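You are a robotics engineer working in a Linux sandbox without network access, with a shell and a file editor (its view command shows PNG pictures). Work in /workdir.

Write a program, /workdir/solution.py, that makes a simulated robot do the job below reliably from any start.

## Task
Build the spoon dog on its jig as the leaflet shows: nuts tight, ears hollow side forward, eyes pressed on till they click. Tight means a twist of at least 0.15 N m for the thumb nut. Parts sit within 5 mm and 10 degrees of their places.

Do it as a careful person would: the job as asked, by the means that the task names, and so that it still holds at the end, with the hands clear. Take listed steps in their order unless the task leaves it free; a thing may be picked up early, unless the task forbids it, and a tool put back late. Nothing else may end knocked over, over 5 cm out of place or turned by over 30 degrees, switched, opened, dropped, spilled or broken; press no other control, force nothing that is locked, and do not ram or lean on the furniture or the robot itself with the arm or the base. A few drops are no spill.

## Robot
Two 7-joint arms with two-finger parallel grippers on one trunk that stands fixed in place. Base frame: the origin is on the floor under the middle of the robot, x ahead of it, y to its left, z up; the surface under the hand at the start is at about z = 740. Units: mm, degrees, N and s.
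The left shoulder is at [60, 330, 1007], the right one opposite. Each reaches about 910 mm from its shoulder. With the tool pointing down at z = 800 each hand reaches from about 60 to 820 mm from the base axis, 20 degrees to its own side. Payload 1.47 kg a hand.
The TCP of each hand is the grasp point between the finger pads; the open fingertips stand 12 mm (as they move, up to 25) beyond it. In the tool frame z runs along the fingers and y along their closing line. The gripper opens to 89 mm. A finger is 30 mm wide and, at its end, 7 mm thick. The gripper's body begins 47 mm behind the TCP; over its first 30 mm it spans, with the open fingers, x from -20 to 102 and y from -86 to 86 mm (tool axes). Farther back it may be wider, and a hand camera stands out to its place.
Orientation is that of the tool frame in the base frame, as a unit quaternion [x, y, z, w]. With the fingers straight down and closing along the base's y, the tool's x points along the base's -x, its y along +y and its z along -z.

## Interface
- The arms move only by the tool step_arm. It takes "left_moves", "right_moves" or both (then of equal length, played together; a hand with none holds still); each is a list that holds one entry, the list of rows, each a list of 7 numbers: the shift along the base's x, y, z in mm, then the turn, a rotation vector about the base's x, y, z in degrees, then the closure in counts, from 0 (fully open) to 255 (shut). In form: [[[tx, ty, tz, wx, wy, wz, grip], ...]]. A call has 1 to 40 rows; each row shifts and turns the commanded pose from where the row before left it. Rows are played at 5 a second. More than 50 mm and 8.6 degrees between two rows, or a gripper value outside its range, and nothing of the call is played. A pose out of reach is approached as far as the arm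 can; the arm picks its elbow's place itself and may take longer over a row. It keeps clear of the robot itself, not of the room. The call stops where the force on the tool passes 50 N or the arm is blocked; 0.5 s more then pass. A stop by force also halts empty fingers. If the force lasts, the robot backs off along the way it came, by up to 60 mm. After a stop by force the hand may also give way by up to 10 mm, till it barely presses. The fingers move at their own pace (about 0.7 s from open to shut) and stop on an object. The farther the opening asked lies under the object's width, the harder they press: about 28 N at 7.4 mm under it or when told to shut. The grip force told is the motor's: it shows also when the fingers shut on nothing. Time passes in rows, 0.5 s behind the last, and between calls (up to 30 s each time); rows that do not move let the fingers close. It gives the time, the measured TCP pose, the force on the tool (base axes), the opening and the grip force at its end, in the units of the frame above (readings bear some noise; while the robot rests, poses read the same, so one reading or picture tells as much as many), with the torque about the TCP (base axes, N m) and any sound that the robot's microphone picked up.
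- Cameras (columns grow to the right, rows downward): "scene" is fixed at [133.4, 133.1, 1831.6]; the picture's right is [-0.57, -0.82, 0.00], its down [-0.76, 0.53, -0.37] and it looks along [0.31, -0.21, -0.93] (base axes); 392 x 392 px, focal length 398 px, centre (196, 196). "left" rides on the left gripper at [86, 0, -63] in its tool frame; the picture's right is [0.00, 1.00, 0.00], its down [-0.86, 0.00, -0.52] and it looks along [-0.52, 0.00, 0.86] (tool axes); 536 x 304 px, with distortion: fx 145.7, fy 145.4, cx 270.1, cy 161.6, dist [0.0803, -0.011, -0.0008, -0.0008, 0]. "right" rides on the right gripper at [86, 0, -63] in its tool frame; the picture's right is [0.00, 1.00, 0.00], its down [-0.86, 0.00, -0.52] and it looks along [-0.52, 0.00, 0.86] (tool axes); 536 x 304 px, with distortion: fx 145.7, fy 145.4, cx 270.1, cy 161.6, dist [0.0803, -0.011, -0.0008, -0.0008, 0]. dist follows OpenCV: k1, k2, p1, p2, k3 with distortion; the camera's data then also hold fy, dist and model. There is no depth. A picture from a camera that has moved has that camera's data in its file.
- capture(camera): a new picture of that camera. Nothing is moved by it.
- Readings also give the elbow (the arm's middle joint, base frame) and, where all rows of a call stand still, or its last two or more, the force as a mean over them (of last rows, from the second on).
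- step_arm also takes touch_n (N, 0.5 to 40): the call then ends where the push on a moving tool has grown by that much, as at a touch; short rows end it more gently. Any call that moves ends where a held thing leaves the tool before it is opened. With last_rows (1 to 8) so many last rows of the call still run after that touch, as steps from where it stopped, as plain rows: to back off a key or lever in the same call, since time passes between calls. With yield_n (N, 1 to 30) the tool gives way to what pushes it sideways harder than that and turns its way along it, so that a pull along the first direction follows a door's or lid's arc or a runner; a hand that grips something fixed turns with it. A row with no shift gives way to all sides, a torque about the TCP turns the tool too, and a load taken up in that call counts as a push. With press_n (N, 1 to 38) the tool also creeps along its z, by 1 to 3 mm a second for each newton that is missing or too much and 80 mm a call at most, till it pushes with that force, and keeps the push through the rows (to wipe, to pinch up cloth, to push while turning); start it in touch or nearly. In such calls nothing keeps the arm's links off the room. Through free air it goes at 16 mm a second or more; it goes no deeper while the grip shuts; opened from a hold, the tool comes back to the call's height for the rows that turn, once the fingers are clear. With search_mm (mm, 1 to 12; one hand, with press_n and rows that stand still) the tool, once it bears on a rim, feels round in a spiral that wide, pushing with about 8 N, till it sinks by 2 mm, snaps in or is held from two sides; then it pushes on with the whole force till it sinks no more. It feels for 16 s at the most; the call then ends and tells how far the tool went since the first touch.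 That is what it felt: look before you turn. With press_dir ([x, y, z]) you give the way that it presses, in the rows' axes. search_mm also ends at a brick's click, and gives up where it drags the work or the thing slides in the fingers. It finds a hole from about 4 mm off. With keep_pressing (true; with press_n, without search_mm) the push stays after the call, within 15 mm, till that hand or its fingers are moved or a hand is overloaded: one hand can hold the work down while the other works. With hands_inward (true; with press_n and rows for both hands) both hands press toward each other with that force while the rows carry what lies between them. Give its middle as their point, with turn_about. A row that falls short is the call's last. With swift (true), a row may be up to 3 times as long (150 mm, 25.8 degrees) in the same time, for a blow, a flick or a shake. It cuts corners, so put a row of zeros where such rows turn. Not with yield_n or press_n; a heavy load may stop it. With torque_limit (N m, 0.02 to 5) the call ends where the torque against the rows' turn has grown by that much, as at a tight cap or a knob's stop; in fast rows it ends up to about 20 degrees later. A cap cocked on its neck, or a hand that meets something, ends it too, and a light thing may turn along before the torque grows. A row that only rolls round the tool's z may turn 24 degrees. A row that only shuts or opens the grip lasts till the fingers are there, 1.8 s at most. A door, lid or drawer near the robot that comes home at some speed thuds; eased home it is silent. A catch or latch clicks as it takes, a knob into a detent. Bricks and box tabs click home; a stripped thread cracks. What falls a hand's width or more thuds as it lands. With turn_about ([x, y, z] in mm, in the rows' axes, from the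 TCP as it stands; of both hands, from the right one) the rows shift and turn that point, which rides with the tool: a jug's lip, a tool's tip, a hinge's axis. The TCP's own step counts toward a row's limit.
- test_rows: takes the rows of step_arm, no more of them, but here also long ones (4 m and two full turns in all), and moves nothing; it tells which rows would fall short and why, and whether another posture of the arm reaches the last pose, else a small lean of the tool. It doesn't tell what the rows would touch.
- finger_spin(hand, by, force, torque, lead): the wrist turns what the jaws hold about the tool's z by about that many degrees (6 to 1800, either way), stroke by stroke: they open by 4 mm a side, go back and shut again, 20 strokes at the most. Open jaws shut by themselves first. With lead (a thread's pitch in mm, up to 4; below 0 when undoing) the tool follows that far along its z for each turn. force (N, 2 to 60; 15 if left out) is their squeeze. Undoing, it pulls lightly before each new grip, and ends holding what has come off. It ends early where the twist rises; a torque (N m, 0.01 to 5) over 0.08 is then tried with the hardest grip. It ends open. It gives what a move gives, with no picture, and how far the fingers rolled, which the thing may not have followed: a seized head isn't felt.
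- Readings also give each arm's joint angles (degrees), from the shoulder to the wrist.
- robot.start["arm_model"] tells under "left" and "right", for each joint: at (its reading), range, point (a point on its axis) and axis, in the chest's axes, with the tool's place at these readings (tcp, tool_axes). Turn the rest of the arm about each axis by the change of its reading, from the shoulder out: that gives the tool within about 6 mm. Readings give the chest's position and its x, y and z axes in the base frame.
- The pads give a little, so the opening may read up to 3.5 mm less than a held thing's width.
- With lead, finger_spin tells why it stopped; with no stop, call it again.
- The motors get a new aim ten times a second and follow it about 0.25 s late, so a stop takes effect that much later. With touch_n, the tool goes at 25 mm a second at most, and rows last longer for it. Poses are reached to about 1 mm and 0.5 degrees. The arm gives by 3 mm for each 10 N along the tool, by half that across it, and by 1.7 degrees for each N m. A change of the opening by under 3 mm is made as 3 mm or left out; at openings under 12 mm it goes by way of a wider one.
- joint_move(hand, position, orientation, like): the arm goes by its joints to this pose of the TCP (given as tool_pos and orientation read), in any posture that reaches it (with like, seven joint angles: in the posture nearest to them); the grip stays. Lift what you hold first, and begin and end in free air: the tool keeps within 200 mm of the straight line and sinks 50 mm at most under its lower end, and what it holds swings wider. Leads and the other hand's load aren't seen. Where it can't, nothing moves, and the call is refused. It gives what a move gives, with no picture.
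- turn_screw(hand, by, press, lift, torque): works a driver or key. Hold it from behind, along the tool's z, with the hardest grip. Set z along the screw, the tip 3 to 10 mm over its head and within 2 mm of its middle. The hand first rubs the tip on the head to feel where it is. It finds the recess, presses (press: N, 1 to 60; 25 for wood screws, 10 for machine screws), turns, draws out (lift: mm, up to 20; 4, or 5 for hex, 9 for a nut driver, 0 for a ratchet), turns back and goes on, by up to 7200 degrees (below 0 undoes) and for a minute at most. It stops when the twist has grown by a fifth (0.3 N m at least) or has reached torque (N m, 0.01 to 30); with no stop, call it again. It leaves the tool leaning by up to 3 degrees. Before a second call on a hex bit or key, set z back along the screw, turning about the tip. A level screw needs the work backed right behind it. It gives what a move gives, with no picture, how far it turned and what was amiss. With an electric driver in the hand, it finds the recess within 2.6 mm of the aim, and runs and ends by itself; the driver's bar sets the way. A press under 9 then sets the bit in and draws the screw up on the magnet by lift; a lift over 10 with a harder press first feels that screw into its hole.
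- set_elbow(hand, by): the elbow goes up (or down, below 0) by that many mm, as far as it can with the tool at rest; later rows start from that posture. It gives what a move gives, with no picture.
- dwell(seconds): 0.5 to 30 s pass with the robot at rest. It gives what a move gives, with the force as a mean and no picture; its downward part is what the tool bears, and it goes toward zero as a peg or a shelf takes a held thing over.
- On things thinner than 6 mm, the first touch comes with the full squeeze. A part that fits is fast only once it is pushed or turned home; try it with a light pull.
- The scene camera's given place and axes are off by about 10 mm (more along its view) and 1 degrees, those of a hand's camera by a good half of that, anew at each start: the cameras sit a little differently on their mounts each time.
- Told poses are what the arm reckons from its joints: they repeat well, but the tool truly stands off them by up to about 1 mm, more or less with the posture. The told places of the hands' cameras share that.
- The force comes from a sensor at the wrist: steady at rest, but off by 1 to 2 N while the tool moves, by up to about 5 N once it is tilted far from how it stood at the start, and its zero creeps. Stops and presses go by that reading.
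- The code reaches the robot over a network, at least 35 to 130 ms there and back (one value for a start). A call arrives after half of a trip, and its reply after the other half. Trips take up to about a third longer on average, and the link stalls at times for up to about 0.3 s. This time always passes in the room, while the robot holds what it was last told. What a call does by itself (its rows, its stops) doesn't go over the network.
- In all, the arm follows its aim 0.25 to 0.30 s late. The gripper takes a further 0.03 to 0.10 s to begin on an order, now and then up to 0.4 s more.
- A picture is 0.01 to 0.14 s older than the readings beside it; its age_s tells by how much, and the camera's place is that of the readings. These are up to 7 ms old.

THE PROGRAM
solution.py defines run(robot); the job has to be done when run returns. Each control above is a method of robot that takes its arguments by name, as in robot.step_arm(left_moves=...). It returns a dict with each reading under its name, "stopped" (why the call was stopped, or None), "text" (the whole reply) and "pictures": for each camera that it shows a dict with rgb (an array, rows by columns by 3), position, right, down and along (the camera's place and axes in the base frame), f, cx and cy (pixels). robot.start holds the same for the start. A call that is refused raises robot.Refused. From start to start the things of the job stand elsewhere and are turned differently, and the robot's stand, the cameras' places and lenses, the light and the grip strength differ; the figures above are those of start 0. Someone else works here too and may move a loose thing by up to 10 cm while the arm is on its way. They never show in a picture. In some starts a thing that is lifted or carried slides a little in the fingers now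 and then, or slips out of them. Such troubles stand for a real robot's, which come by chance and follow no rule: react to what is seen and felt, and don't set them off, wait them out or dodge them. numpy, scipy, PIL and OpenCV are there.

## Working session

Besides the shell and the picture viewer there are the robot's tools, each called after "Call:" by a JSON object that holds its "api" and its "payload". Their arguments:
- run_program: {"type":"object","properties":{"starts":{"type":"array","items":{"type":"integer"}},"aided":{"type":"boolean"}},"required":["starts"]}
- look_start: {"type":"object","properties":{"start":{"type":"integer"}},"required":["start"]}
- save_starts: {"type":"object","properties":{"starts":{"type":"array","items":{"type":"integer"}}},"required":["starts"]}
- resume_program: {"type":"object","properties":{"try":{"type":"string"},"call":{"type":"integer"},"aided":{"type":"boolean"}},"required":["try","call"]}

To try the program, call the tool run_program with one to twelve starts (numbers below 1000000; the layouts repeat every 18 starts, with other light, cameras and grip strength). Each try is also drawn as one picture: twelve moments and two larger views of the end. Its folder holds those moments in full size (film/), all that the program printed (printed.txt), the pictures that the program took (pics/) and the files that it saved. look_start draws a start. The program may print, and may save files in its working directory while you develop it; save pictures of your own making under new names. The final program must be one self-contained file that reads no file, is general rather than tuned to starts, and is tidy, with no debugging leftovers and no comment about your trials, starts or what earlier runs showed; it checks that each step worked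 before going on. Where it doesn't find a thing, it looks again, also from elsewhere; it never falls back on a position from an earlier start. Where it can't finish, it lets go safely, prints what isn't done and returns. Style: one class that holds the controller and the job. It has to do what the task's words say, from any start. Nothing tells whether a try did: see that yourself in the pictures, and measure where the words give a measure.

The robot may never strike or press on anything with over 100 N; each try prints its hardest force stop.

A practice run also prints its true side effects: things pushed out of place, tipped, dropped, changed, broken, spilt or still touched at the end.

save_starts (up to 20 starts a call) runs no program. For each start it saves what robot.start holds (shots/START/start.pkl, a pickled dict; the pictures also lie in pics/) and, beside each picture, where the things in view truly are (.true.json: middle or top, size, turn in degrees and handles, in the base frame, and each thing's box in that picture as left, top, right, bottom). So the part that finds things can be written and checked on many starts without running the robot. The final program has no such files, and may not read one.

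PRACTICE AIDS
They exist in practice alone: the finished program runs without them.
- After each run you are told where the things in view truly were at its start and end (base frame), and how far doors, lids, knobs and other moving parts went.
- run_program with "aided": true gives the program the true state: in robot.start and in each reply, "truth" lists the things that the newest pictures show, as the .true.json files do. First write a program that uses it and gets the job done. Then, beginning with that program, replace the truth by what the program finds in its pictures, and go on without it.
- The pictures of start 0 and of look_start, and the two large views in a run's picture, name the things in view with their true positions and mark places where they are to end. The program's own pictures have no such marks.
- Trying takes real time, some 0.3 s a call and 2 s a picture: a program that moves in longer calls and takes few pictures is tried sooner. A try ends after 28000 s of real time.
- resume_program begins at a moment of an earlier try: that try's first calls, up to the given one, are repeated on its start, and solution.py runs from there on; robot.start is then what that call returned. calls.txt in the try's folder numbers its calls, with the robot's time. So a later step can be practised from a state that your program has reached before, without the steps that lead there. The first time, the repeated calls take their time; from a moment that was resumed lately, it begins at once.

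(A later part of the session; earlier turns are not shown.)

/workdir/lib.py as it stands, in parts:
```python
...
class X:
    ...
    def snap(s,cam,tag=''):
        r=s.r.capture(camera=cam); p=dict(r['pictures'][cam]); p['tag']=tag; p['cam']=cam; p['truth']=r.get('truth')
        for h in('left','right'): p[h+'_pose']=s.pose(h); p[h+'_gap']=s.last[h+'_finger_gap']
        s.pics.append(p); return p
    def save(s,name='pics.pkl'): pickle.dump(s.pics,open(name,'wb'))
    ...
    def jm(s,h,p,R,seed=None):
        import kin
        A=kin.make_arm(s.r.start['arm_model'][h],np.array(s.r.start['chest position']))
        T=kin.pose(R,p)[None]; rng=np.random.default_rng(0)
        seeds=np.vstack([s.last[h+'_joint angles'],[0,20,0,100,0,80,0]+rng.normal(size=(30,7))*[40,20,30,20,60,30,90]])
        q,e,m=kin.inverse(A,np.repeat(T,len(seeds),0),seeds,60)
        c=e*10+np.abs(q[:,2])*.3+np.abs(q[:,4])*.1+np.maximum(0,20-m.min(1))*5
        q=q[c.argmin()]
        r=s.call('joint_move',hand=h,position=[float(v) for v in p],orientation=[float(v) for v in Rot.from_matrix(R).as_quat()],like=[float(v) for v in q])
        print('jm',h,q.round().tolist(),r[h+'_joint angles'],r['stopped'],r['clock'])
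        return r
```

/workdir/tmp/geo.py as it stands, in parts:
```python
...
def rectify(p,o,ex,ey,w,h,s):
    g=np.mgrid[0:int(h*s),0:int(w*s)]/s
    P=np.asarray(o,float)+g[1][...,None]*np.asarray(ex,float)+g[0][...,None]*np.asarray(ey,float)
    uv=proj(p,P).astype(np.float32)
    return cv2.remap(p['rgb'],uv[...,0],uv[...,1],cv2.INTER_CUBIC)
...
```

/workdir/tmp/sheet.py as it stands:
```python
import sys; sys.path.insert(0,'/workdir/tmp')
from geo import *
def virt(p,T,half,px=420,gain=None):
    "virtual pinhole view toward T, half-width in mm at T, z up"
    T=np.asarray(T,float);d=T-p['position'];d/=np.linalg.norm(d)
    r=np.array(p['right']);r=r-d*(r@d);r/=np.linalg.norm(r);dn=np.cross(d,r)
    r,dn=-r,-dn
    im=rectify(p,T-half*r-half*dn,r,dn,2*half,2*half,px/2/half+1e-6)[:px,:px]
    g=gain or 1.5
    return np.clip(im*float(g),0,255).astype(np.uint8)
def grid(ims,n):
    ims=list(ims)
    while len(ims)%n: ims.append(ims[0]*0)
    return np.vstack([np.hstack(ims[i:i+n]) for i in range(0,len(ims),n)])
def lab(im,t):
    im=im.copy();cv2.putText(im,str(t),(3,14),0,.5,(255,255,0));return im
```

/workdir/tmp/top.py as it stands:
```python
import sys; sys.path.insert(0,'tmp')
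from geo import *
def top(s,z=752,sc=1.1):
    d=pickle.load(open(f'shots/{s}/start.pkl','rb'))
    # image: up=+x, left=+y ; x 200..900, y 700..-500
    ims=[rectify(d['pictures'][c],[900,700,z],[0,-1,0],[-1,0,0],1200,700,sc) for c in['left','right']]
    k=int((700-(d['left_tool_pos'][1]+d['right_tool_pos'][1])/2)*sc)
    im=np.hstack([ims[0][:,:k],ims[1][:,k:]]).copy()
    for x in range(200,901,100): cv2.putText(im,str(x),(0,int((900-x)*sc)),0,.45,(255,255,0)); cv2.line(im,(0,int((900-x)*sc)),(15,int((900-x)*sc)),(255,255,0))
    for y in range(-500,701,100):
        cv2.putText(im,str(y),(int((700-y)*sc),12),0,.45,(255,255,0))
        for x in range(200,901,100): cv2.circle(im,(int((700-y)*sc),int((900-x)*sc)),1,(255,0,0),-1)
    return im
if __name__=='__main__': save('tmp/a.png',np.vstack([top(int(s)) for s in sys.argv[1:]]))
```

Call:
{"api": "run_program", "payload": {"starts": [11]}}

```text
start 11: the program ran to its end; ended at 30 s after 28 calls; force stops 0; side effects: none; picture: runs/007_start11/film.png
truly, at the start (base frame, mm): spoon spine middle [490.0, 339.0, 789.0], turned 107.0 degrees; spoon tongue middle [393.0, 384.0, 768.0], turned -92.0 degrees; spoon skull middle [297.0, 376.0, 779.0], turned -92.0 degrees; right hind leg middle [493.0, -212.0, 791.0], turned -102.0 degrees; left hind leg middle [649.0, -235.0, 795.0], turned 155.0 degrees; right front leg middle [298.0, 135.0, 791.0], turned -32.0 degrees; left front leg middle [628.0, -352.0, 795.0], turned 9.0 degrees; spoon ear middle [352.0, -142.0, 780.0], turned -88.0 degrees; spoon ear middle [354.0, -192.0, 780.0], turned -88.0 degrees; spoon tail middle [357.0, -253.0, 793.0], turned -88.0 degrees; spacer ring middle [358.0, -297.0, 759.0], turned -88.0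 degrees; spacer ring middle [360.0, -342.0, 759.0], turned -88.0 degrees; thumb nut middle [282.0, 33.0, 749.0], turned 109.0 degrees; thumb nut middle [498.0, -61.0, 751.0], turned -131.0 degrees; thumb nut middle [228.0, -217.0, 749.0], turned 122.0 degrees; bead eye middle [269.0, -84.0, 746.0], turned -2.0 degrees
truly, at the end (base frame, mm): spoon spine middle [490.0, 339.0, 789.0], turned 107.0 degrees; spoon tongue middle [393.0, 384.0, 768.0], turned -92.0 degrees; spoon skull middle [297.0, 376.0, 779.0], turned -92.0 degrees; right hind leg middle [493.0, -212.0, 791.0], turned -102.0 degrees; left hind leg middle [649.0, -235.0, 795.0], turned 155.0 degrees; right front leg middle [298.0, 135.0, 791.0], turned -32.0 degrees; left front leg middle [628.0, -352.0, 795.0], turned 9.0 degrees; spoon ear middle [352.0, -142.0, 780.0], turned -88.0 degrees; spoon ear middle [354.0, -192.0, 780.0], turned -88.0 degrees; spoon tail middle [357.0, -253.0, 793.0], turned -88.0 degrees; spacer ring middle [358.0, -297.0, 759.0], turned -88.0 degrees; spacer ring middle [360.0, -342.0, 759.0], turned -88.0 degrees; thumb nut middle [282.0, 33.0, 749.0], turned 109.0 degrees; thumb nut middle [498.0, -61.0, 751.0], turned -131.0 degrees; thumb nut middle [228.0, -217.0, 749.0], turned 122.0 degrees; bead eye middle [269.0, -84.0, 746.0], turned -2.0 degrees
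jm left [13.0, -12.0, 0.0, 160.0, 101.0, 83.0, 31.0] [16.0, -12.0, -3.1, 160.0, 100.7, 82.7, 31.1] None 5.9
jm right [49.0, 5.0, -0.0, 89.0, -0.0, 86.0, -131.0] [54.9, 5.6, -6.4, 88.4, 0.7, 86.0, -131.6] None 8.0
jm left [13.0, -12.0, 0.0, 160.0, 101.0, 83.0, -59.0] [14.4, -12.3, -1.4, 160.2, 101.0, 82.8, -58.8] None 20.6
jm left [13.0, -12.0, 0.0, 160.0, 101.0, 83.0, -149.0] [12.8, -12.1, 0.2, 160.2, 100.9, 83.2, -148.5] None 28.3
```

```bash
cd /workdir; cat > tmp/h.py <<'E'
import sys; sys.path.insert(0,'tmp')
from sheet import *
P=pickle.load(open('runs/007_start11/pics.pkl','rb'))
print([(i,p['tag'],p['left_gap']) for i,p in enumerate(P)])
def v(p,ax,off,a0,a1,z0,z1,s):
    t,R=p['left_pose']; e=R[:,ax]; o=t+R[:,1-ax]*off+e*a0+R[:,2]*z0
    im=np.clip(255*(rectify(p,o,e,R[:,2],a1-a0,z1-z0,s)/255.)**.5,0,255).astype(np.uint8)
    for a in range(-200,200,20):
        cv2.putText(im,str(a),(int((a-a0)*s)-8,10),0,.3,(255,255,0)); 
        cv2.putText(im,str(a),(0,int((a-z0)*s)+3),0,.3,(255,255,0))
        for z in range(-200,60,20): cv2.circle(im,(int((a-a0)*s),int((z-z0)*s)),1,(255,0,0),-1)
    return im
a=[v(P[i],1,-15,-100,100,-110,40,2.2) for i in (0,2,6)]
b=[v(P[9],0,0,-70,130,-170,40,2.2),v(P[10],0,0,-70,130,-170,40,2.2),v(P[12],1,95,-100,100,-170,40,2.2)]
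save('tmp/a.png',np.vstack([np.hstack(a),np.hstack(b),np.hstack([cv2.resize(np.clip(255*(P[i]['rgb']/255.)**.5,0,255).astype(np.uint8),(440,250)) for i in (3,5,10)])]))
E
python3 tmp/h.py
```

```text
[(0, 'x0', 88.8), (1, 'own0', 88.8), (2, 'x110', 50.8), (3, 'own110', 50.8), (4, 'x190', 22.9), (5, 'own190', 22.9), (6, 'x255', 0.0), (7, 'own255', 0.0), (8, 'back', 0.0), (9, 'y', 0.0), (10, 'y', 0.0), (11, 'cam', 0.0), (12, 'cam', 0.0)]
```

View /workdir/tmp/a.png

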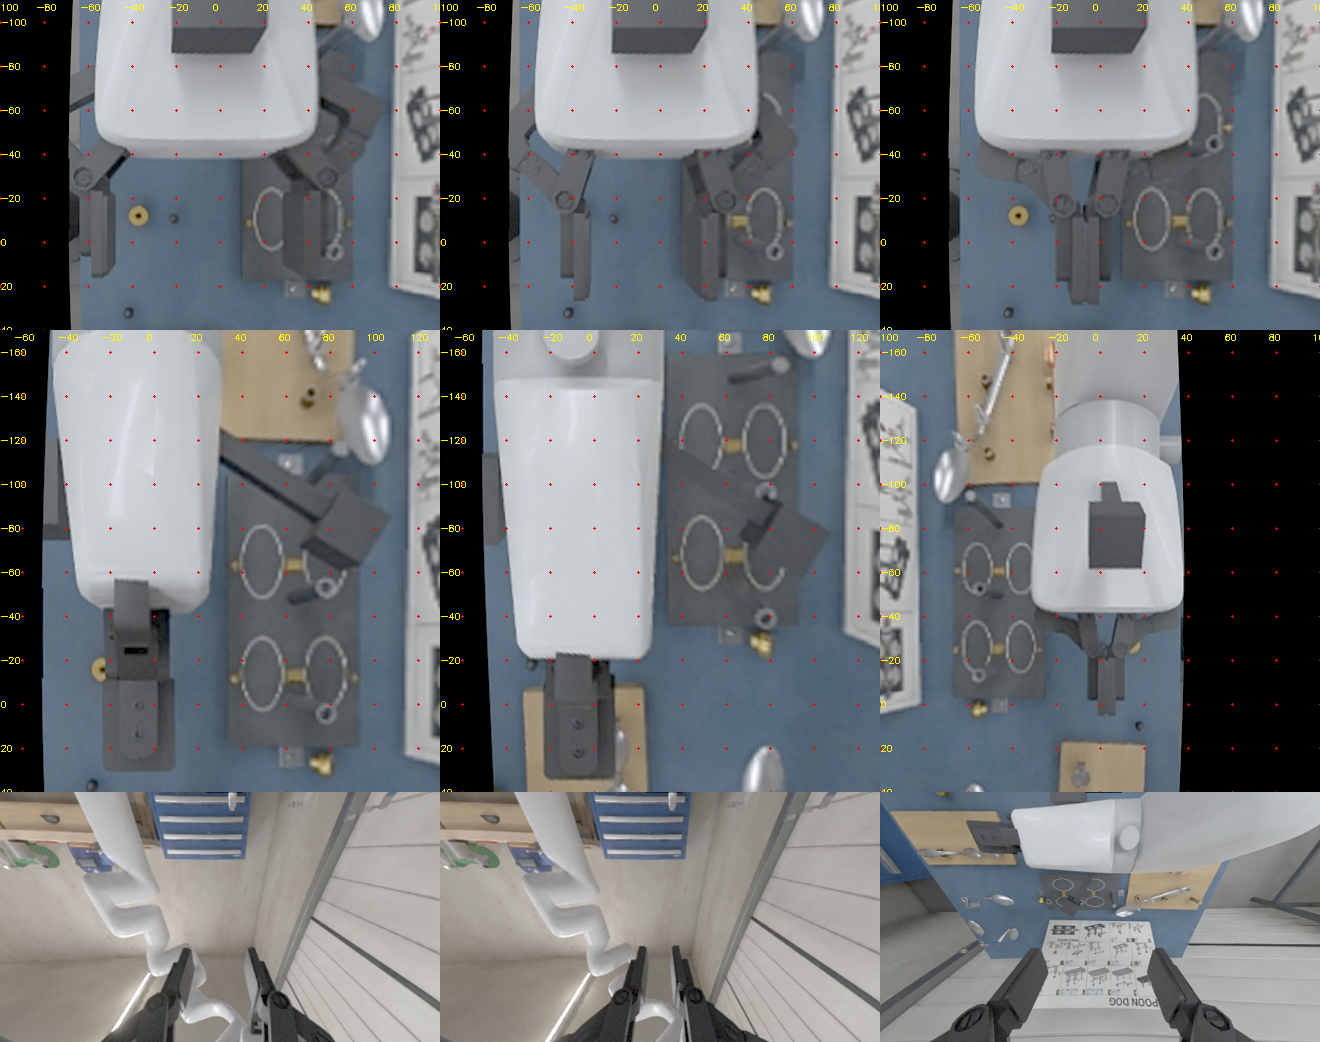

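```bash
cd /workdir
mkdir -p src; cat > src/a_head.py <<'E'
"""Builds the spoon dog on its jig with both arms.

Parts are found and measured by fitting the edges of their models to the hand cameras' pictures.
Lengths are in mm and poses are 4 x 4 matrices. The dog's axes, which all part models share, have
x toward the tail, y to the dog's right and z up.
"""
import itertools
from types import SimpleNamespace as Record

import cv2
import numpy as np
from scipy.spatial import ConvexHull, cKDTree
from scipy.spatial.transform import Rotation

HANDS = ("left", "right")
X, Y, Z = np.eye(3)


# ---------------------------------------------------------------- poses

def pose(rotation=np.eye(3), place=(0, 0, 0)):
    result = np.eye(4)
    result[:3, :3], result[:3, 3] = rotation, place
    return result


def shift(*place):
    return pose(place=np.ravel(place))


def turn(axis, degrees):
    return pose(Rotation.from_rotvec(np.radians(degrees) * unit(axis)).as_matrix())


def twist(step):
    """The pose of a shift and a rotation vector (radians)."""
    return pose(Rotation.from_rotvec(step[3:]).as_matrix(), step[:3])


def untwist(T):
    return np.concatenate([T[:3, 3], Rotation.from_matrix(T[:3, :3]).as_rotvec()])


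def inv(T):
    return np.linalg.inv(T)


def apply(T, points):
    """Points under one pose, or under each of a stack of poses."""
    if T.ndim == 2:
        return points @ T[:3, :3].T + T[:3, 3]
    return points @ T[:, :3, :3].transpose(0, 2, 1) + T[:, None, :3, 3]


def norm(vectors):
    return np.linalg.norm(vectors, axis=-1)


def unit(vectors):
    vectors = np.asarray(vectors, float)
    return vectors / (norm(vectors)[..., None] + 1e-12)


def angle(a, b):
    return np.degrees(np.arccos(np.clip((unit(a) * unit(b)).sum(-1), -1, 1)))


def turned(T):
    """How far a pose turns, in degrees."""
    return np.degrees(norm(untwist(T)[3:]))


def heading(T):
    return np.degrees(np.arctan2(T[1, 0], T[0, 0]))
E
cat > src/b_mesh.py <<'E'


# ---------------------------------------------------------------- meshes

def loft(rings, closed=False):
    """A skin over rings of points that run anticlockwise about the way from ring to ring."""
    rings = np.asarray(rings, float)
    if closed:
        rings = np.concatenate([rings, rings[:1]])
    else:
        ends = np.repeat(rings[[0, -1]].mean(1, keepdims=True), rings.shape[1], 1)
        rings = np.concatenate([ends[:1], rings, ends[1:]])
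    after = np.roll(rings, -1, 1)
    a, b, c, d = rings[:-1], after[:-1], after[1:], rings[1:]
    normal = unit(np.cross(c - a, d - b))
    first = 0 if closed else 1
    edges = [np.stack([a, b], 2)[first:], np.stack([a, d], 2)]
    sides = [np.stack([np.roll(normal, 1, 0), normal], 2)[first:], np.stack([np.roll(normal, 1, 1), normal], 2)]
    edges, sides = (np.concatenate([part.reshape(-1, 2, 3) for part in both]) for both in (edges, sides))
    real = (norm(sides).min(1) > 0.5) & (angle(sides[:, 0], sides[:, 1]) > 0.2)
    faces = np.concatenate([np.stack([a, b, c], 2), np.stack([a, c, d], 2)]).reshape(-1, 3, 3)
    faces = faces[norm(np.cross(faces[:, 1] - faces[:, 0], faces[:, 2] - faces[:, 0])) > 1e-6]
    return Record(faces=faces, edges=edges[real], sides=sides[real], painted=np.zeros(real.sum(), bool))


def circle(count):
    around = (np.arange(count) + 0.5) * 2 * np.pi / count
    return np.column_stack([np.cos(around), np.sin(around), 0 * around])


def lathe(profile, x=0.0, y=0.0, closed=False):
    """A turned shape from (diameter, height) pairs."""
    count = 24 if max(width for width, _ in profile) > 10 else 12
    ring = circle(count) / np.sqrt(np.cos(np.pi / count))
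    return loft([ring * width / 2 + [x, y, z] for width, z in profile], closed)


def block(profile, x=0.0, y=0.0, closed=False):
    """A square-cornered shape from (length, width, height) triples."""
    ring = circle(4) * np.sqrt(2)
    return loft([ring * [length / 2, width / 2, 0] + [x, y, z] for length, width, z in profile], closed)


def box(x, y, z):
    return block([(x[1] - x[0], y[1] - y[0], height) for height in sorted(z)], np.mean(x), np.mean(y))


def tube(outer, inner, z, x=0.0, y=0.0):
    return lathe([(inner, z[0]), (outer, z[0]), (outer, z[1]), (inner, z[1])], x, y, closed=True)


def socket(outer, inner, z, x=0.0, y=0.0):
    return block([(*inner, z[0]), (*outer, z[0]), (*outer, z[1]), (*inner, z[1])], x, y, closed=True)


def strip(stations, thickness):
    """A flat handle through (x, y, z, width) stations, its width along y."""
    stations = np.asarray(stations, float)
    along = unit(np.gradient(stations[:, :3] * [1, 0, 1], axis=0))
    corners = circle(4) * np.sqrt(2) / 2
    return loft([point[:3] + corners[:, :1] * Y * point[3] + corners[:, 1:2] * np.cross(way, Y) * thickness
                 for point, way in zip(stations, along)])


def bowl(length, width, depth, egg, wall=1.4):
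    """A spoon's bowl, dome up, with the middle of its rim at the origin and its tip toward -x."""
    ring = circle(32)
    ring[:, 1] *= 1 + egg * ring[:, 0]
    ring *= [length / 2, width / 2, 0]
    sizes = np.array([1.0, 0.9, 0.75, 0.55, 0.3])
    heights = (depth - wall) * (1 - sizes ** 2)
    inside = [ring * size + Z * height for size, height in zip(sizes[::-2], heights[::-2])]
    return loft(inside + [ring * size + Z * (height + wall) for size, height in zip(sizes, heights)])


def paint(points):
    """A thin light line on a level face."""
    edges = np.stack([points, np.roll(points, -1, 0)], 1)
    return Record(faces=np.zeros((0, 3, 3)), edges=edges, sides=np.tile(Z, (len(edges), 2, 1)),
                  painted=np.ones(len(edges), bool))


def moved(T, mesh):
    faces = apply(T, mesh.faces)
    return Record(faces=faces if np.linalg.det(T) > 0 else faces[:, ::-1], edges=apply(T, mesh.edges),
                  sides=mesh.sides @ T[:3, :3].T, painted=mesh.painted)


def join(*meshes):
    return Record(**{key: np.concatenate([getattr(mesh, key) for mesh in meshes])
                     for key in ("faces", "edges", "sides", "painted")})


def scatter(mesh, spacing):
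    """Points all over a mesh, about that far apart."""
    faces = mesh.faces
    area = norm(np.cross(faces[:, 1] - faces[:, 0], faces[:, 2] - faces[:, 0])) / 2
    chance = np.random.default_rng(0)
    count = int(5 * area.sum() / spacing ** 2) + 1
    picked = faces[chance.choice(len(faces), count, p=area / area.sum())]
    inner = (chance.dirichlet([0.6] * 3, count)[..., None] * picked).sum(1)
    points = np.concatenate([faces.reshape(-1, 3), inner])
    return points[np.unique(np.round(points / spacing), axis=0, return_index=True)[1]]
E
cat > src/d_fit.py <<'E'


# ---------------------------------------------------------------- pictures

MOUNT = pose(np.column_stack([Y, [-0.8563, 0, -0.5165], [-0.5165, 0, 0.8563]]), [86.0, 0.0, -63.3])
TOOL_DOUBT = np.array([0.5] * 3 + [np.radians(0.1)] * 3)
PROFILE_STEP = 0.5


def make_picture(shot, hand, gap, mounts):
    """A hand camera's picture. `mounts` holds each camera's true pose on its tool, `slack` the tool's
    true pose in the told one."""
    axes = Rotation.from_matrix(np.column_stack([shot["right"], shot["down"], shot["along"]])).as_matrix()
    rgb = np.ascontiguousarray(shot["rgb"])
    soft = cv2.GaussianBlur(rgb.astype(np.float32), (0, 0), 0.7)
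    grain = float(np.median(norm(soft[::3, 2::3][:, :170] - soft[::3, :-2:3][:, :170]))) / 2
    return Record(hand=hand, rgb=rgb, grain=grain, gap=gap, mounts=mounts, slack=np.eye(4),
                  told=pose(axes, shot["position"]) @ inv(MOUNT), focal=np.array([shot["f"], shot["fy"]]),
                  centre=np.array([shot["cx"], shot["cy"]]), dist=np.array(shot["dist"], float))


def camera(picture):
    return picture.told @ picture.slack @ picture.mounts[picture.hand]


def pixels(picture, points):
    """Where points in the camera's axes show in its picture; far outside it where they can't."""
    depth = np.maximum(points[..., 2], 1e-3)
    x, y = points[..., 0] / depth, points[..., 1] / depth
    out = x * x + y * y
    unseen = (out > 4.5) | (depth < 15)
    out = np.minimum(out, 4.5)
    k1, k2, p1, p2 = picture.dist[:4].tolist()
    radial = 1 + out * (k1 + k2 * out)
    spots = np.stack([x * radial + 2 * p1 * x * y + p2 * (out + 2 * x * x),
                      y * radial + 2 * p2 * x * y + p1 * (out + 2 * y * y)], -1)
    spots *= picture.focal
    spots += picture.centre
    spots[unseen] = -1000
    return spots


def project(picture, points):
    return pixels(picture, apply(inv(camera(picture)), points))


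def in_frame(picture, spots, border=0):
    height, width = picture.rgb.shape[:2]
    x, y = spots[..., 0], spots[..., 1]
    return (x >= border) & (y >= border) & (x <= width - 1 - border) & (y <= height - 1 - border)


def rays(picture, spots):
    """The directions, in the base frame, in which the camera looks through these pixels."""
    (fx, fy), (cx, cy) = picture.focal, picture.centre
    matrix = np.array([[fx, 0, cx], [0, fy, cy], [0, 0, 1]])
    flat = cv2.undistortPoints(np.asarray(spots, float).reshape(-1, 1, 2), matrix, picture.dist)[:, 0]
    return unit(np.column_stack([flat, np.ones(len(flat))])) @ camera(picture)[:3, :3].T


def sample(image, spots, how=cv2.INTER_LINEAR):
    spots = np.asarray(spots, np.float32)
    return cv2.remap(image, spots[..., 0], spots[..., 1], how, borderMode=cv2.BORDER_REPLICATE)


def hidden(points, faces):
    """Which points lie behind any of the triangles, all given in a camera's axes."""
    behind = np.zeros(len(points), bool)
    normal = np.cross(faces[:, 1] - faces[:, 0], faces[:, 2] - faces[:, 0])
    level = (normal * faces[:, 0]).sum(1)
    front = (level < 0) & (faces[..., 2].min(1) > 5)
    if not len(points) or not front.any():
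        return behind
    faces, normal, level = faces[front], normal[front], level[front]
    corners, flat = faces[..., :2] / faces[..., 2:], points[:, :2] / points[:, 2:]
    low, high = corners.min(1), corners.max(1)
    for group in np.array_split(np.arange(len(points)), len(points) // 150 + 1):
        spots = flat[group]
        near = np.flatnonzero(((low <= spots.max(0)) & (high >= spots.min(0))).all(1))
        i, j = np.nonzero((spots[:, :1] >= low[near, 0]) & (spots[:, :1] <= high[near, 0])
                          & (spots[:, 1:] >= low[near, 1]) & (spots[:, 1:] <= high[near, 1]))
        i, j = group[i], near[j]
        a = corners[j] - flat[i, None]
        b = np.roll(a, -1, 1)
        covered = (a[..., 0] * b[..., 1] - a[..., 1] * b[..., 0] <= 0).all(1)
        behind[i[covered & ((normal[j] * points[i]).sum(1) < level[j])]] = True
    return behind


def outline(picture, mesh, T, spacing=2.0):
    """Points along the edges of a mesh that face a camera, in the camera's axes."""
    seen = inv(camera(picture)) @ T
    facing = (mesh.sides * (inv(seen)[:3, 3] - mesh.edges[:, :1])).sum(2) > 0
    rim = facing[:, 0] != facing[:, 1]
    crease = facing.all(1) & (((mesh.sides[:, 0] * mesh.sides[:, 1]).sum(1) < 0.75) | mesh.painted)
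    chosen = np.flatnonzero(rim | crease)
    ends = apply(seen, mesh.edges[chosen])
    length = norm(np.diff(unit(ends), axis=1))[:, 0] * picture.focal[0] / spacing
    stops = np.arange(0.5, length.sum())
    edge = np.searchsorted(np.cumsum(length), stops)
    share = ((np.cumsum(length)[edge] - stops) / length[edge])[:, None]
    points = ends[edge, 0] * share + ends[edge, 1] * (1 - share)
    keep = in_frame(picture, pixels(picture, points), 2)
    edge = edge[keep]
    return Record(points=points[keep], along=unit(ends[edge, 1] - ends[edge, 0]), share=share[keep],
                  outward=unit(mesh.sides[chosen[edge]].sum(1)) @ seen[:3, :3].T, edge=chosen[edge],
                  rim=rim[chosen[edge]], painted=mesh.painted[chosen[edge]])


def some(record, keep):
    return Record(**{key: value[keep] for key, value in vars(record).items()})


def edge_marks(picture, marks, reach):
    """Adds to points on a model's edges the picture's edges within reach (pixels) across them."""
    spots = pixels(picture, marks.points)
    slope = np.stack([pixels(picture, marks.points + 0.01 * axis) - spots for axis in (X, Y, Z)], 1) / 0.01
    along = unit((marks.along[..., None] * slope).sum(1))
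    across = along[:, ::-1] * [1, -1]
    marks.gain = (slope * across[:, None]).sum(2)
    steps = np.arange(-reach - 2, reach + 2.01, PROFILE_STEP)
    line = spots[:, None] + across[:, None] * steps[:, None]
    image = picture.rgb.astype(np.float32)
    left, middle, right = (cv2.GaussianBlur(sample(image, line + along[:, None] * side, cv2.INTER_CUBIC), (5, 1), 1.0)
                           for side in (-1, 0, 1))
    colour = (left + middle + right) / 3
    rise = norm(colour[:, 4:-2] - colour[:, 2:-4])
    slant = norm(right - left)[:, 3:-3] / 2
    light = colour.sum(2)
    ridge = (light[:, 3:-3] - np.maximum(light[:, 6:], light[:, :-6])).clip(0) / 3
    line_height = (2 * light[:, 3:-3] - light[:, 6:] - light[:, :-6]).clip(0)
    height = np.where(marks.painted[:, None], line_height, rise)
    strength = np.where(marks.painted[:, None], ridge, (rise - slant).clip(0))[:, 1:-1] ** 2
    before, top, after = height[:, :-2], height[:, 1:-1], height[:, 2:]
    peak = (top > before) & (top >= after)
    marks.offset = steps[4:-4] + PROFILE_STEP * peak * (before - after) / (2 * (before + after - 2 * top) - 1e-6)
    marks.strength = peak * strength / (strength + (2.5 * picture.grain + 2) ** 2)
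    return marks


def observe(picture, body, faces, reach, spacing=2.0):
    """The marks of a body's edges that the triangles (in the camera's axes) don't hide."""
    marks = outline(picture, body.mesh, body.pose, spacing)
    marks = some(marks, ~hidden(marks.points + 0.2 * marks.outward, faces))
    return edge_marks(picture, marks, reach) if len(marks.points) else None


def screens(picture, bodies):
    """The triangles of the bodies and of the camera's own fingers, in the camera's axes."""
    view = inv(camera(picture))
    faces = [apply(view @ body.pose, body.mesh.faces) for body in bodies]
    return np.concatenate(faces + [apply(inv(picture.mounts[picture.hand]), finger_screen(picture.gap).faces)])


def leverage(marks, frame):
    """How far marks move across their edges for a small shift and turn of this frame."""
    gain = marks.gain @ frame[:3, :3]
    return np.hstack([gain, np.cross(apply(inv(frame), marks.points), gain)])


def agreement(marks, moves=0.0, width=0.8):
    """For each mark, how well a picture edge lies where the mark is moved to (0 to 1)."""
    miss = (marks.offset - np.reshape(moves, (-1, 1))) / width
    return marks.strength * np.exp(-0.5 * miss * miss)


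def best_guess(found, jacobian, doubt):
    """Searches the changes that `doubt` allows for the one that puts most marks on picture edges."""
    chance = np.random.default_rng(0)
    scaled = (jacobian * doubt / PROFILE_STEP).astype(np.float32)
    peaks = np.pad(found.strength, ((0, 0), (1, 1))).astype(np.float32)
    rows = np.arange(len(peaks)) * peaks.shape[1]
    typical = np.sqrt((scaled ** 2).sum(1).mean())
    guesses = np.zeros((1, len(doubt)))
    for spread, count in ((1.0, 700), (0.4, 400), (0.2, 300), (0.1, 200)):
        blur = max(1.3, 0.3 * spread * typical)
        table = np.minimum(cv2.GaussianBlur(peaks, (2 * int(2 * blur) + 1, 1), blur) * blur * 2.5, 1)
        table[:, [0, -1]] = table.mean()
        fresh = guesses[chance.integers(len(guesses), size=count)] + spread * chance.normal(size=(count, len(doubt)))
        guesses = np.vstack([guesses, fresh])
        at = (guesses.astype(np.float32) @ scaled.T + peaks.shape[1] / 2).clip(0, peaks.shape[1] - 1).astype(int)
        merit = table.ravel()[at + rows].mean(1) - 0.002 * (guesses ** 2).sum(1)
        guesses = guesses[np.argsort(-merit)[:8]]
    return guesses[0] * doubt


def settle(found, jacobian, doubt, drift, step, widths):
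    """The change that brings marks onto their nearest picture edges, weighed against `doubt`."""
    for width in widths:
        match = agreement(found, jacobian @ step, width)
        total = match.sum(1) + 1e-9
        weight = 2.0 * found.weight * total / (total + 0.25) / width
        aim = (match * found.offset).sum(1) / total
        firmness = (jacobian.T * weight) @ jacobian + np.diag(doubt ** -2.0)
        step = np.linalg.solve(firmness, jacobian.T @ (weight * aim) - drift / doubt ** 2)
    return step


def pooled(groups):
    return Record(offset=np.concatenate([marks.offset for marks in groups]),
                  strength=np.concatenate([marks.strength for marks in groups]),
                  weight=np.concatenate([np.where(marks.rim | marks.painted, 1.0, 0.5) for marks in groups]))


def fit(pictures, body, doubt, others=(), axes=None, rounds=3, search=True):
    """Moves a body onto its edges in the pictures. `doubt` is how far off it may be, as shifts and turns
    (degrees) in `axes`, a pose that stands at the body's middle unless it is given. Returns the share of
    its edges that the pictures bear out."""
    axes = shift(apply(body.pose, body.middle)) if axes is None else axes
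    doubt = np.concatenate([doubt[:3], np.radians(doubt[3:])])
    drift, score = np.zeros(6), 0.0
    for turn_number in range(rounds):
        wide = search and turn_number == 0
        swing = 2 * (doubt[:3].max() + doubt[3:].max() * body.radius) if wide else 0
        nearest = min(norm(camera(picture)[:3, 3] - axes[:3, 3]) for picture in pictures)
        reach = int(np.clip(swing * 170 / nearest, 3, 16))
        groups = [(picture, observe(picture, body, screens(picture, [body, *others]), reach)) for picture in pictures]
        groups = [(picture, marks) for picture, marks in groups if marks is not None]
        if not groups:
            return 0.0
        found = pooled([marks for _, marks in groups])
        jacobian = np.vstack([leverage(marks, inv(camera(picture)) @ axes) for picture, marks in groups])
        step = best_guess(found, jacobian, doubt) if wide else np.zeros(6)
        step = settle(found, jacobian, doubt, drift, step, (1.2, 1.0, 0.8, 0.7, 0.6, 0.6))
        body.pose = axes @ twist(step) @ inv(axes) @ body.pose
        axes, drift = axes @ shift(step[:3]), drift + step
        score = (agreement(found, jacobian @ step).max(1) * found.weight).sum() / (found.weight.sum() + 5)
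    return float(score)
E
cat > build.py <<'E'
import glob
open('/workdir/dog.py','w').write(''.join(open(f).read() for f in sorted(glob.glob('/workdir/src/*.py'))))
E
cat > solution.py <<'E'
import os,sys,time,pickle
def run(robot):
    sys.path.insert(0,'/workdir')
    from lib import X,ori,np
    x=X(robot)
    T={t['name']:t['centre'] for t in robot.start['truth']}
    J={4:(618,168),12:(451,82),13:(468,-22),14:(502,118)}[{560:4,391:12,410:13,444:14}[int(T['spoon tongue'][0])]]
    for h,o,sg in(('left','right',1),('right','left',-1)):
        x.jm(o,[330,-sg*450,1080],ori(-sg*90,0))
        k=0
        for yaw,pitch,tz,dy,g in [(0,0,170,0,0),(0,25,130,60,60),(20,0,140,-60,110),(50,25,150,0,160),(90,0,150,40,190),(90,25,150,0,210),(135,0,160,0,225),(180,0,150,0,0),(180,-25,160,-50,130),(225,-20,160,50,190),(270,0,160,0,255),(270,25,160,0,190)]:
            R=ori(sg*yaw,pitch); p=np.array([J[0],J[1]+dy,752.])-R@[50,0,tz]
            try: x.jm(h,p,R)
            except robot.Refused as e: print(e); continue
            x.go(h,grip=g,hold=3); x.snap(h,'jig')
        x.go(h,x.pose(h)[0]+[0,0,100],grip=0)
    x.save()
E
python3 tmp/top.py 4 12 13 14; python3 -c "
import cv2
a=cv2.imread('tmp/a.png');cv2.imwrite('tmp/a.png',cv2.resize(cv2.vconcat([cv2.hconcat([a[:770],a[770:1540]]),cv2.hconcat([a[1540:2310],a[2310:]])]),None,fx=.55,fy=.55,interpolation=cv2.INTER_AREA))"
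```

```text
(no output)
```

View /workdir/tmp/a.png

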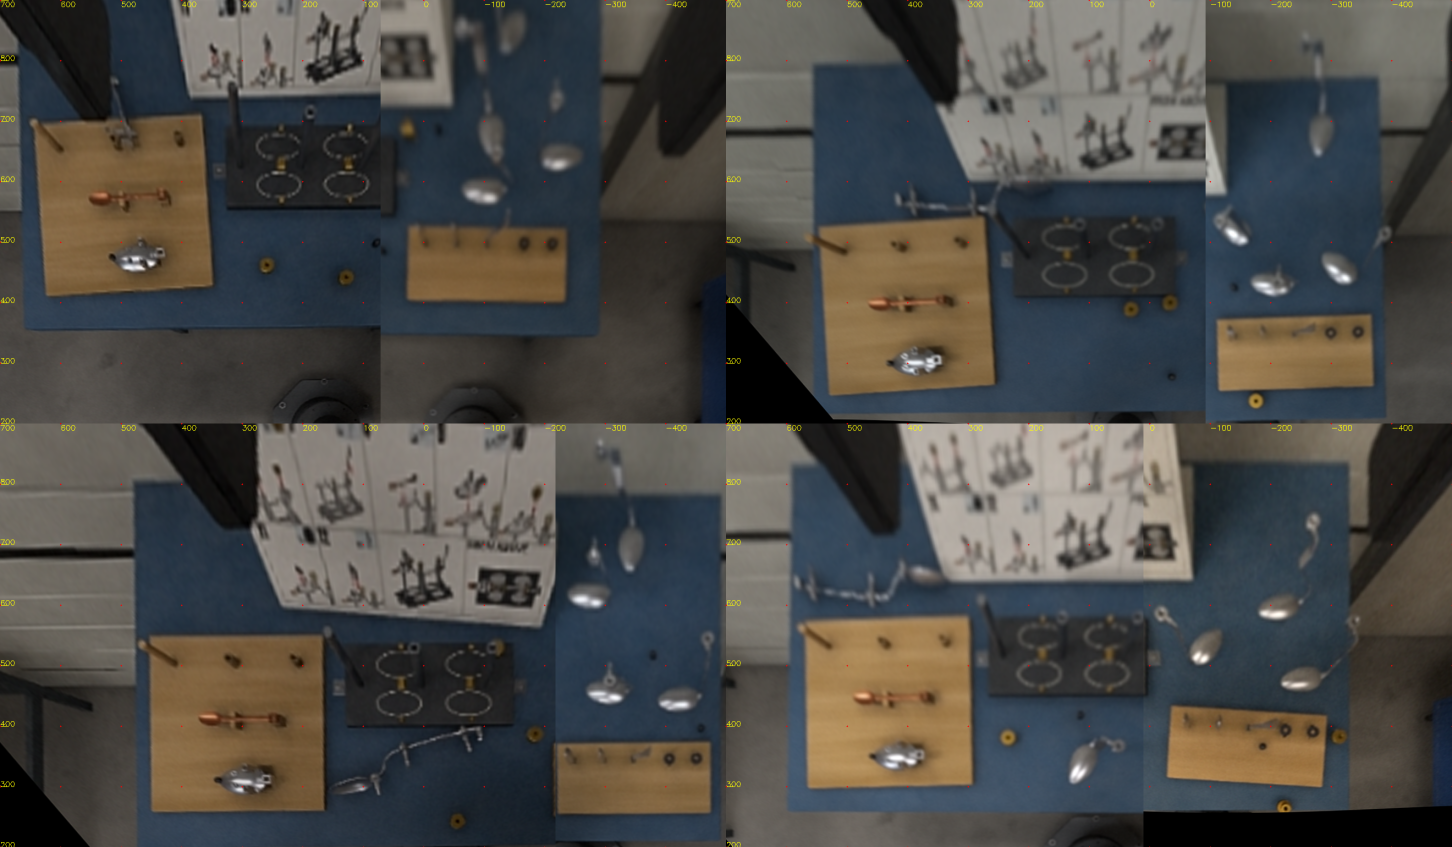

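```bash
cd /workdir; sed -i 's/J={4:(618,168),12:(451,82),13:(468,-22),14:(502,118)}/J={4:(622,190),12:(468,92),13:(468,-5),14:(515,135)}/' solution.py
```

```text
(no output)
```

Call:
{"api": "run_program", "payload": {"starts": [12,13], "aided": true}}

```text
start 12: the program ran to its end; ended at 91 s after 76 calls; force stops 0; side effects: none; picture: runs/008_start12/film.png
truly, at the start (base frame, mm): spoon spine middle [575.0, 285.0, 756.0], turned 87.0 degrees; spoon tongue middle [391.0, 385.0, 768.0], turned -87.0 degrees; spoon skull middle [297.0, 367.0, 779.0], turned -87.0 degrees; right hind leg middle [437.0, -202.0, 791.0], turned -95.0 degrees; left hind leg middle [715.0, -278.0, 795.0], turned -6.0 degrees; right front leg middle [535.0, -128.0, 791.0], turned -126.0 degrees; left front leg middle [476.0, -322.0, 795.0], turned -128.0 degrees; spoon ear middle [353.0, -140.0, 780.0], turned -89.0 degrees; spoon ear middle [354.0, -190.0, 780.0], turned -89.0 degrees; spoon tail middle [355.0, -251.0, 793.0], turned -89.0 degrees; spacer ring middle [356.0, -295.0, 759.0], turned -89.0 degrees; spacer ring middle [357.0, -340.0, 759.0], turned -89.0 degrees; thumb nut middle [380.0, 30.0, 749.0], turned -49.0 degrees; thumb nut middle [390.0, -34.0, 749.0], turned -129.0 degrees; thumb nut middle [245.0, -171.0, 749.0], turned -116.0 degrees; bead eye middle [439.0, -133.0, 746.0], turned 132.0 degrees
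truly, at the end (base frame, mm): spoon spine middle [575.0, 285.0, 756.0], turned 87.0 degrees; spoon tongue middle [391.0, 385.0, 768.0], turned -87.0 degrees; spoon skull middle [297.0, 367.0, 779.0], turned -87.0 degrees; right hind leg middle [437.0, -202.0, 791.0], turned -95.0 degrees; left hind leg middle [715.0, -278.0, 795.0], turned -6.0 degrees; right front leg middle [535.0, -128.0, 791.0], turned -126.0 degrees; left front leg middle [476.0, -322.0, 795.0], turned -128.0 degrees; spoon ear middle [353.0, -140.0, 780.0], turned -89.0 degrees; spoon ear middle [354.0, -190.0, 780.0], turned -89.0 degrees; spoon tail middle [355.0, -251.0, 793.0], turned -89.0 degrees; thumb nut middle [380.0, 30.0, 749.0], turned -49.0 degrees; thumb nut middle [390.0, -34.0, 749.0], turned -129.0 degrees; thumb nut middle [245.0, -171.0, 749.0], turned -116.0 degrees; bead eye middle [439.0, -133.0, 746.0], turned 132.0 degrees; bead eye middle [269.0, -39.0, 746.0], turned 47.0 degrees; dog leaflet middle [699.0, 90.0, 873.0], turned -90.0 degrees
9, 150.3, -30.7, 20.4, -127.8] None 7.4
jm left [32.0, 17.0, -1.0, 109.0, 0.0, 55.0, -128.0] [31.2, 16.8, 0.7, 108.2, -0.3, 55.2, -128.1] None 10.7
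jm left [43.0, 5.0, 0.0, 123.0, -30.0, 57.0, -69.0] [44.5, 4.8, -1.8, 123.3, -30.1, 57.0, -69.8] None 14.4
jm left [20.0, -2.0, 0.0, 131.0, 0.0, 51.0, -70.0] [31.7, -2.0, -11.7, 130.6, -0.5, 51.4, -69.5] None 17.4
jm left [41.0, 18.0, -0.0, 104.0, -19.0, 76.0, -42.0] [40.1, 18.0, 0.7, 103.5, -19.2, 76.4, -41.5] None 20.4
jm left [29.0, -5.0, -0.0, 132.0, -0.0, 53.0, -16.0] [32.6, -4.7, -3.9, 131.8, -0.6, 52.9, -15.6] None 23.4
jm left [34.0, -3.0, 0.0, 131.0, 0.0, 51.0, 34.0] [32.9, -2.8, 0.8, 131.5, 0.0, 51.2, 33.6] None 26.7
jm left [49.0, -11.0, 0.0, 150.0, -40.0, 30.0, 83.0] [46.4, -10.5, 3.2, 149.7, -39.1, 30.1, 82.0] None 30.5
jm left [46.0, -1.0, 0.0, 134.0, -26.0, 51.0, 109.0] [42.3, -1.4, 3.9, 134.2, -26.0, 50.7, 108.5] None 33.7
jm left [35.0, 9.0, -0.0, 116.0, 0.0, 56.0, 125.0] [35.8, 9.0, -0.6, 115.3, 0.0, 55.7, 125.5] None 36.6
jm left [19.0, -3.0, -0.0, 132.0, 33.0, 47.0, 87.0] [24.9, -2.9, -5.8, 132.6, 33.0, 46.6, 87.1] None 39.9
jm left [-24.0, -36.0, -0.0, 130.0, -0.0, 86.0, -114.0] [-25.4, -35.6, 0.8, 130.0, 0.8, 85.6, -114.7] None 47.8
jm right [39.0, 32.0, 5.0, 80.0, -3.0, 68.0, -136.0] [38.7, 32.1, 5.2, 80.2, -2.8, 67.7, -135.8] None 50.8
jm right [55.0, 25.0, 0.0, 101.0, -31.0, 43.0, -103.0] [54.5, 25.3, 1.3, 101.4, -31.8, 42.9, -102.7] None 54.5
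jm right [38.0, 23.0, -1.0, 99.0, 0.0, 58.0, -123.0] [35.7, 23.1, 1.7, 99.1, -0.6, 57.7, -122.6] None 57.7
jm right [57.0, 31.0, -0.0, 85.0, -25.0, 73.0, -64.0] [56.3, 31.2, 0.3, 85.3, -25.2, 72.9, -63.9] None 61.3
jm right [45.0, 24.0, -0.0, 96.0, 0.0, 60.0, -45.0] [44.6, 24.3, 0.6, 95.7, -0.1, 60.0, -44.7] None 64.3
jm right [53.0, 50.0, -0.0, 53.0, -15.0, 98.0, -36.0] [53.2, 49.7, 0.2, 52.5, -14.8, 97.9, -36.0] None 67.6
jm right [46.0, 16.0, -0.0, 106.0, 0.0, 58.0, 1.0] [47.8, 15.7, -2.0, 106.4, 0.6, 58.0, 0.8] None 71.1
jm right [49.0, 19.0, 0.0, 103.0, -0.0, 58.0, 50.0] [50.2, 19.4, -0.7, 102.8, 0.3, 57.9, 49.3] None 74.5
jm right [57.0, 2.0, 0.0, 136.0, -39.0, 35.0, 88.0] [57.5, 1.9, 0.1, 135.5, -38.8, 34.9, 88.5] None 78.2
jm right [67.0, 44.0, -4.0, 67.0, -17.0, 76.0, 114.0] [66.7, 44.5, -2.8, 66.6, -17.3, 76.7, 114.7] None 82.2
jm right [54.0, 33.0, -7.0, 81.0, 4.0, 67.0, 137.0] [53.2, 33.0, -5.5, 80.6, 3.4, 66.7, 137.4] None 85.1
jm right [39.0, 13.0, -0.0, 115.0, 31.0, 40.0, 108.0] [38.1, 12.6, 1.2, 115.4, 30.7, 39.7, 107.6] None 88.4

start 13: the program ran to its end; ended at 99 s after 76 calls; force stops 0; side effects: none; picture: runs/008_start13/film.png
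truly, at the start (base frame, mm): spoon spine middle [342.0, 27.0, 756.0], turned -75.0 degrees; spoon tongue middle [410.0, 281.0, 768.0], turned -90.0 degrees; spoon skull middle [315.0, 269.0, 779.0], turned -90.0 degrees; right hind leg middle [460.0, -299.0, 791.0], turned -91.0 degrees; left hind leg middle [722.0, -326.0, 795.0], turned -4.0 degrees; right front leg middle [627.0, -265.0, 791.0], turned -90.0 degrees; left front leg middle [464.0, -419.0, 795.0], turned -84.0 degrees; spoon ear middle [347.0, -245.0, 780.0], turned -89.0 degrees; spoon ear middle [347.0, -295.0, 780.0], turned -89.0 degrees; spoon tail middle [348.0, -356.0, 793.0], turned -89.0 degrees; spacer ring middle [348.0, -400.0, 759.0], turned -89.0 degrees; spacer ring middle [349.0, -445.0, 759.0], turned -89.0 degrees; thumb nut middle [250.0, -53.0, 749.0], turned 35.0 degrees; thumb nut middle [517.0, -114.0, 761.0], turned 8.0 degrees; thumb nut middle [388.0, -177.0, 749.0], turned 4.0 degrees; bead eye middle [404.0, -455.0, 746.0], turned -139.0 degrees
truly, at the end (base frame, mm): spoon spine middle [342.0, 27.0, 756.0], turned -75.0 degrees; spoon tongue middle [410.0, 281.0, 768.0], turned -90.0 degrees; spoon skull middle [315.0, 269.0, 779.0], turned -90.0 degrees; right hind leg middle [460.0, -299.0, 791.0], turned -91.0 degrees; right front leg middle [627.0, -265.0, 791.0], turned -90.0 degrees; left front leg middle [464.0, -419.0, 795.0], turned -84.0 degrees; spoon ear middle [347.0, -245.0, 780.0], turned -89.0 degrees; spoon ear middle [347.0, -295.0, 780.0], turned -89.0 degrees; thumb nut middle [250.0, -53.0, 749.0], turned 35.0 degrees; thumb nut middle [517.0, -114.0, 761.0], turned 8.0 degrees; thumb nut middle [388.0, -177.0, 749.0], turned 4.0 degrees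; dog leaflet middle [679.0, 10.0, 873.0], turned -95.0 degrees; spoon board middle [410.0, 297.0, 768.0], turned -90.0 degrees; fittings board middle [318.0, -340.0, 750.0], turned -89.0 degrees
1.1, 2.0, 138.2, -34.7, 26.9, -113.4] None 10.8
jm left [40.0, 27.0, -1.0, 93.0, 0.0, 60.0, -121.0] [41.0, 27.0, -1.6, 93.2, 1.0, 59.7, -121.0] None 14.4
jm left [51.0, 18.0, 0.0, 106.0, -27.0, 64.0, -65.0] [50.0, 17.5, 0.8, 105.9, -27.4, 64.3, -65.5] None 18.2
jm left [31.0, 5.0, 0.0, 122.0, 0.0, 53.0, -59.0] [35.6, 5.4, -4.7, 121.8, 0.8, 52.8, -59.4] None 21.6
jm left [48.0, 31.0, -0.0, 83.0, -16.0, 85.0, -38.0] [49.2, 31.3, -1.5, 83.2, -15.8, 84.5, -37.9] None 25.0
jm left [39.0, 5.0, -0.0, 120.0, 0.0, 55.0, -6.0] [43.6, 4.9, -4.9, 120.7, 0.3, 54.2, -6.4] None 28.4
jm left [43.0, 8.0, 0.0, 118.0, -0.0, 54.0, 43.0] [47.4, 8.2, -4.5, 118.3, 0.8, 53.7, 42.4] None 32.1
jm left [58.0, 4.0, 0.0, 133.0, -38.0, 36.0, 89.0] [59.6, 3.7, -1.1, 133.2, -38.0, 35.5, 88.4] None 36.1
jm left [55.0, 12.0, -0.0, 117.0, -24.0, 57.0, 114.0] [57.6, 11.9, -3.2, 117.1, -23.1, 56.8, 113.4] None 39.5
jm left [45.0, 20.0, -2.0, 100.0, 1.0, 60.0, 133.0] [45.5, 20.3, -2.5, 99.8, 1.2, 60.2, 132.5] None 42.6
jm left [31.0, 4.0, -0.0, 125.0, 33.0, 42.0, 98.0] [31.6, 4.2, -0.7, 125.3, 32.7, 41.7, 97.9] None 46.0
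jm left [-24.0, -36.0, -0.0, 130.0, -0.0, 86.0, -114.0] [-25.0, -35.7, 0.7, 130.1, 0.4, 85.6, -114.5] None 54.6
jm right [30.0, 20.0, 6.0, 99.0, -2.0, 61.0, -143.0] [29.0, 19.9, 7.5, 98.9, -2.9, 61.4, -142.8] None 56.6
jm right [48.0, 12.0, 0.0, 121.0, -34.0, 35.0, -105.0] [44.4, 12.1, 4.3, 120.9, -35.6, 34.9, -104.2] None 60.0
jm right [29.0, 14.0, -1.0, 113.0, 0.0, 54.0, -132.0] [29.2, 13.6, -0.6, 112.9, 0.1, 53.3, -131.7] None 63.7
jm right [50.0, 16.0, 0.0, 108.0, -28.0, 64.0, -66.0] [51.2, 16.2, -1.1, 108.0, -27.6, 63.3, -65.8] None 67.6
jm right [37.0, 12.0, 0.0, 112.0, -0.0, 55.0, -52.0] [40.6, 12.6, -3.2, 112.3, 1.1, 55.3, -53.3] None 70.9
jm right [48.0, 30.0, -0.0, 86.0, -17.0, 84.0, -38.0] [46.9, 29.8, 0.6, 85.5, -16.8, 83.8, -38.0] None 74.2
jm right [38.0, 4.0, -0.0, 122.0, 0.0, 54.0, -7.0] [40.6, 3.9, -2.8, 122.0, 0.3, 54.0, -7.3] None 77.7
jm right [42.0, 7.0, -0.0, 120.0, 0.0, 53.0, 42.0] [44.2, 6.7, -2.0, 120.1, 0.3, 53.2, 42.0] None 81.3
jm right [47.0, -13.0, 1.0, 152.0, -39.0, 29.0, 81.0] [45.3, -12.6, 2.6, 152.1, -38.8, 28.8, 80.5] None 85.2
jm right [61.0, 25.0, -1.0, 97.0, -21.0, 64.0, 115.0] [60.5, 25.6, -0.2, 97.1, -21.3, 64.6, 115.5] None 89.1
jm right [44.0, 19.0, -1.0, 102.0, 1.0, 59.0, 132.0] [43.5, 18.7, -1.0, 102.0, 0.2, 59.1, 132.5] None 92.2
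jm right [30.0, 3.0, -0.0, 126.0, 33.0, 42.0, 97.0] [29.5, 3.5, 0.3, 126.1, 33.1, 42.4, 96.4] None 95.6
```

```bash
cd /workdir
python3 -c "
import sys; sys.path.insert(0,'tmp')
from sheet import *
P=pickle.load(open('runs/008_start13/pics.pkl','rb'))
g=lambda im:np.clip(255*(im/255.)**.6,0,255).astype(np.uint8)
a=[g(rectify(P[i],[560,165,752],[0,-1,0],[-1,0,0],340,180,2)) for i in (0,7)]
b=[cv2.resize(g(P[i]['rgb']),(680,386),interpolation=cv2.INTER_CUBIC) for i in (1,5)]
save('tmp/a.png',np.vstack([np.hstack(a),np.hstack(b)]))
"
```

```text
(no output)
```

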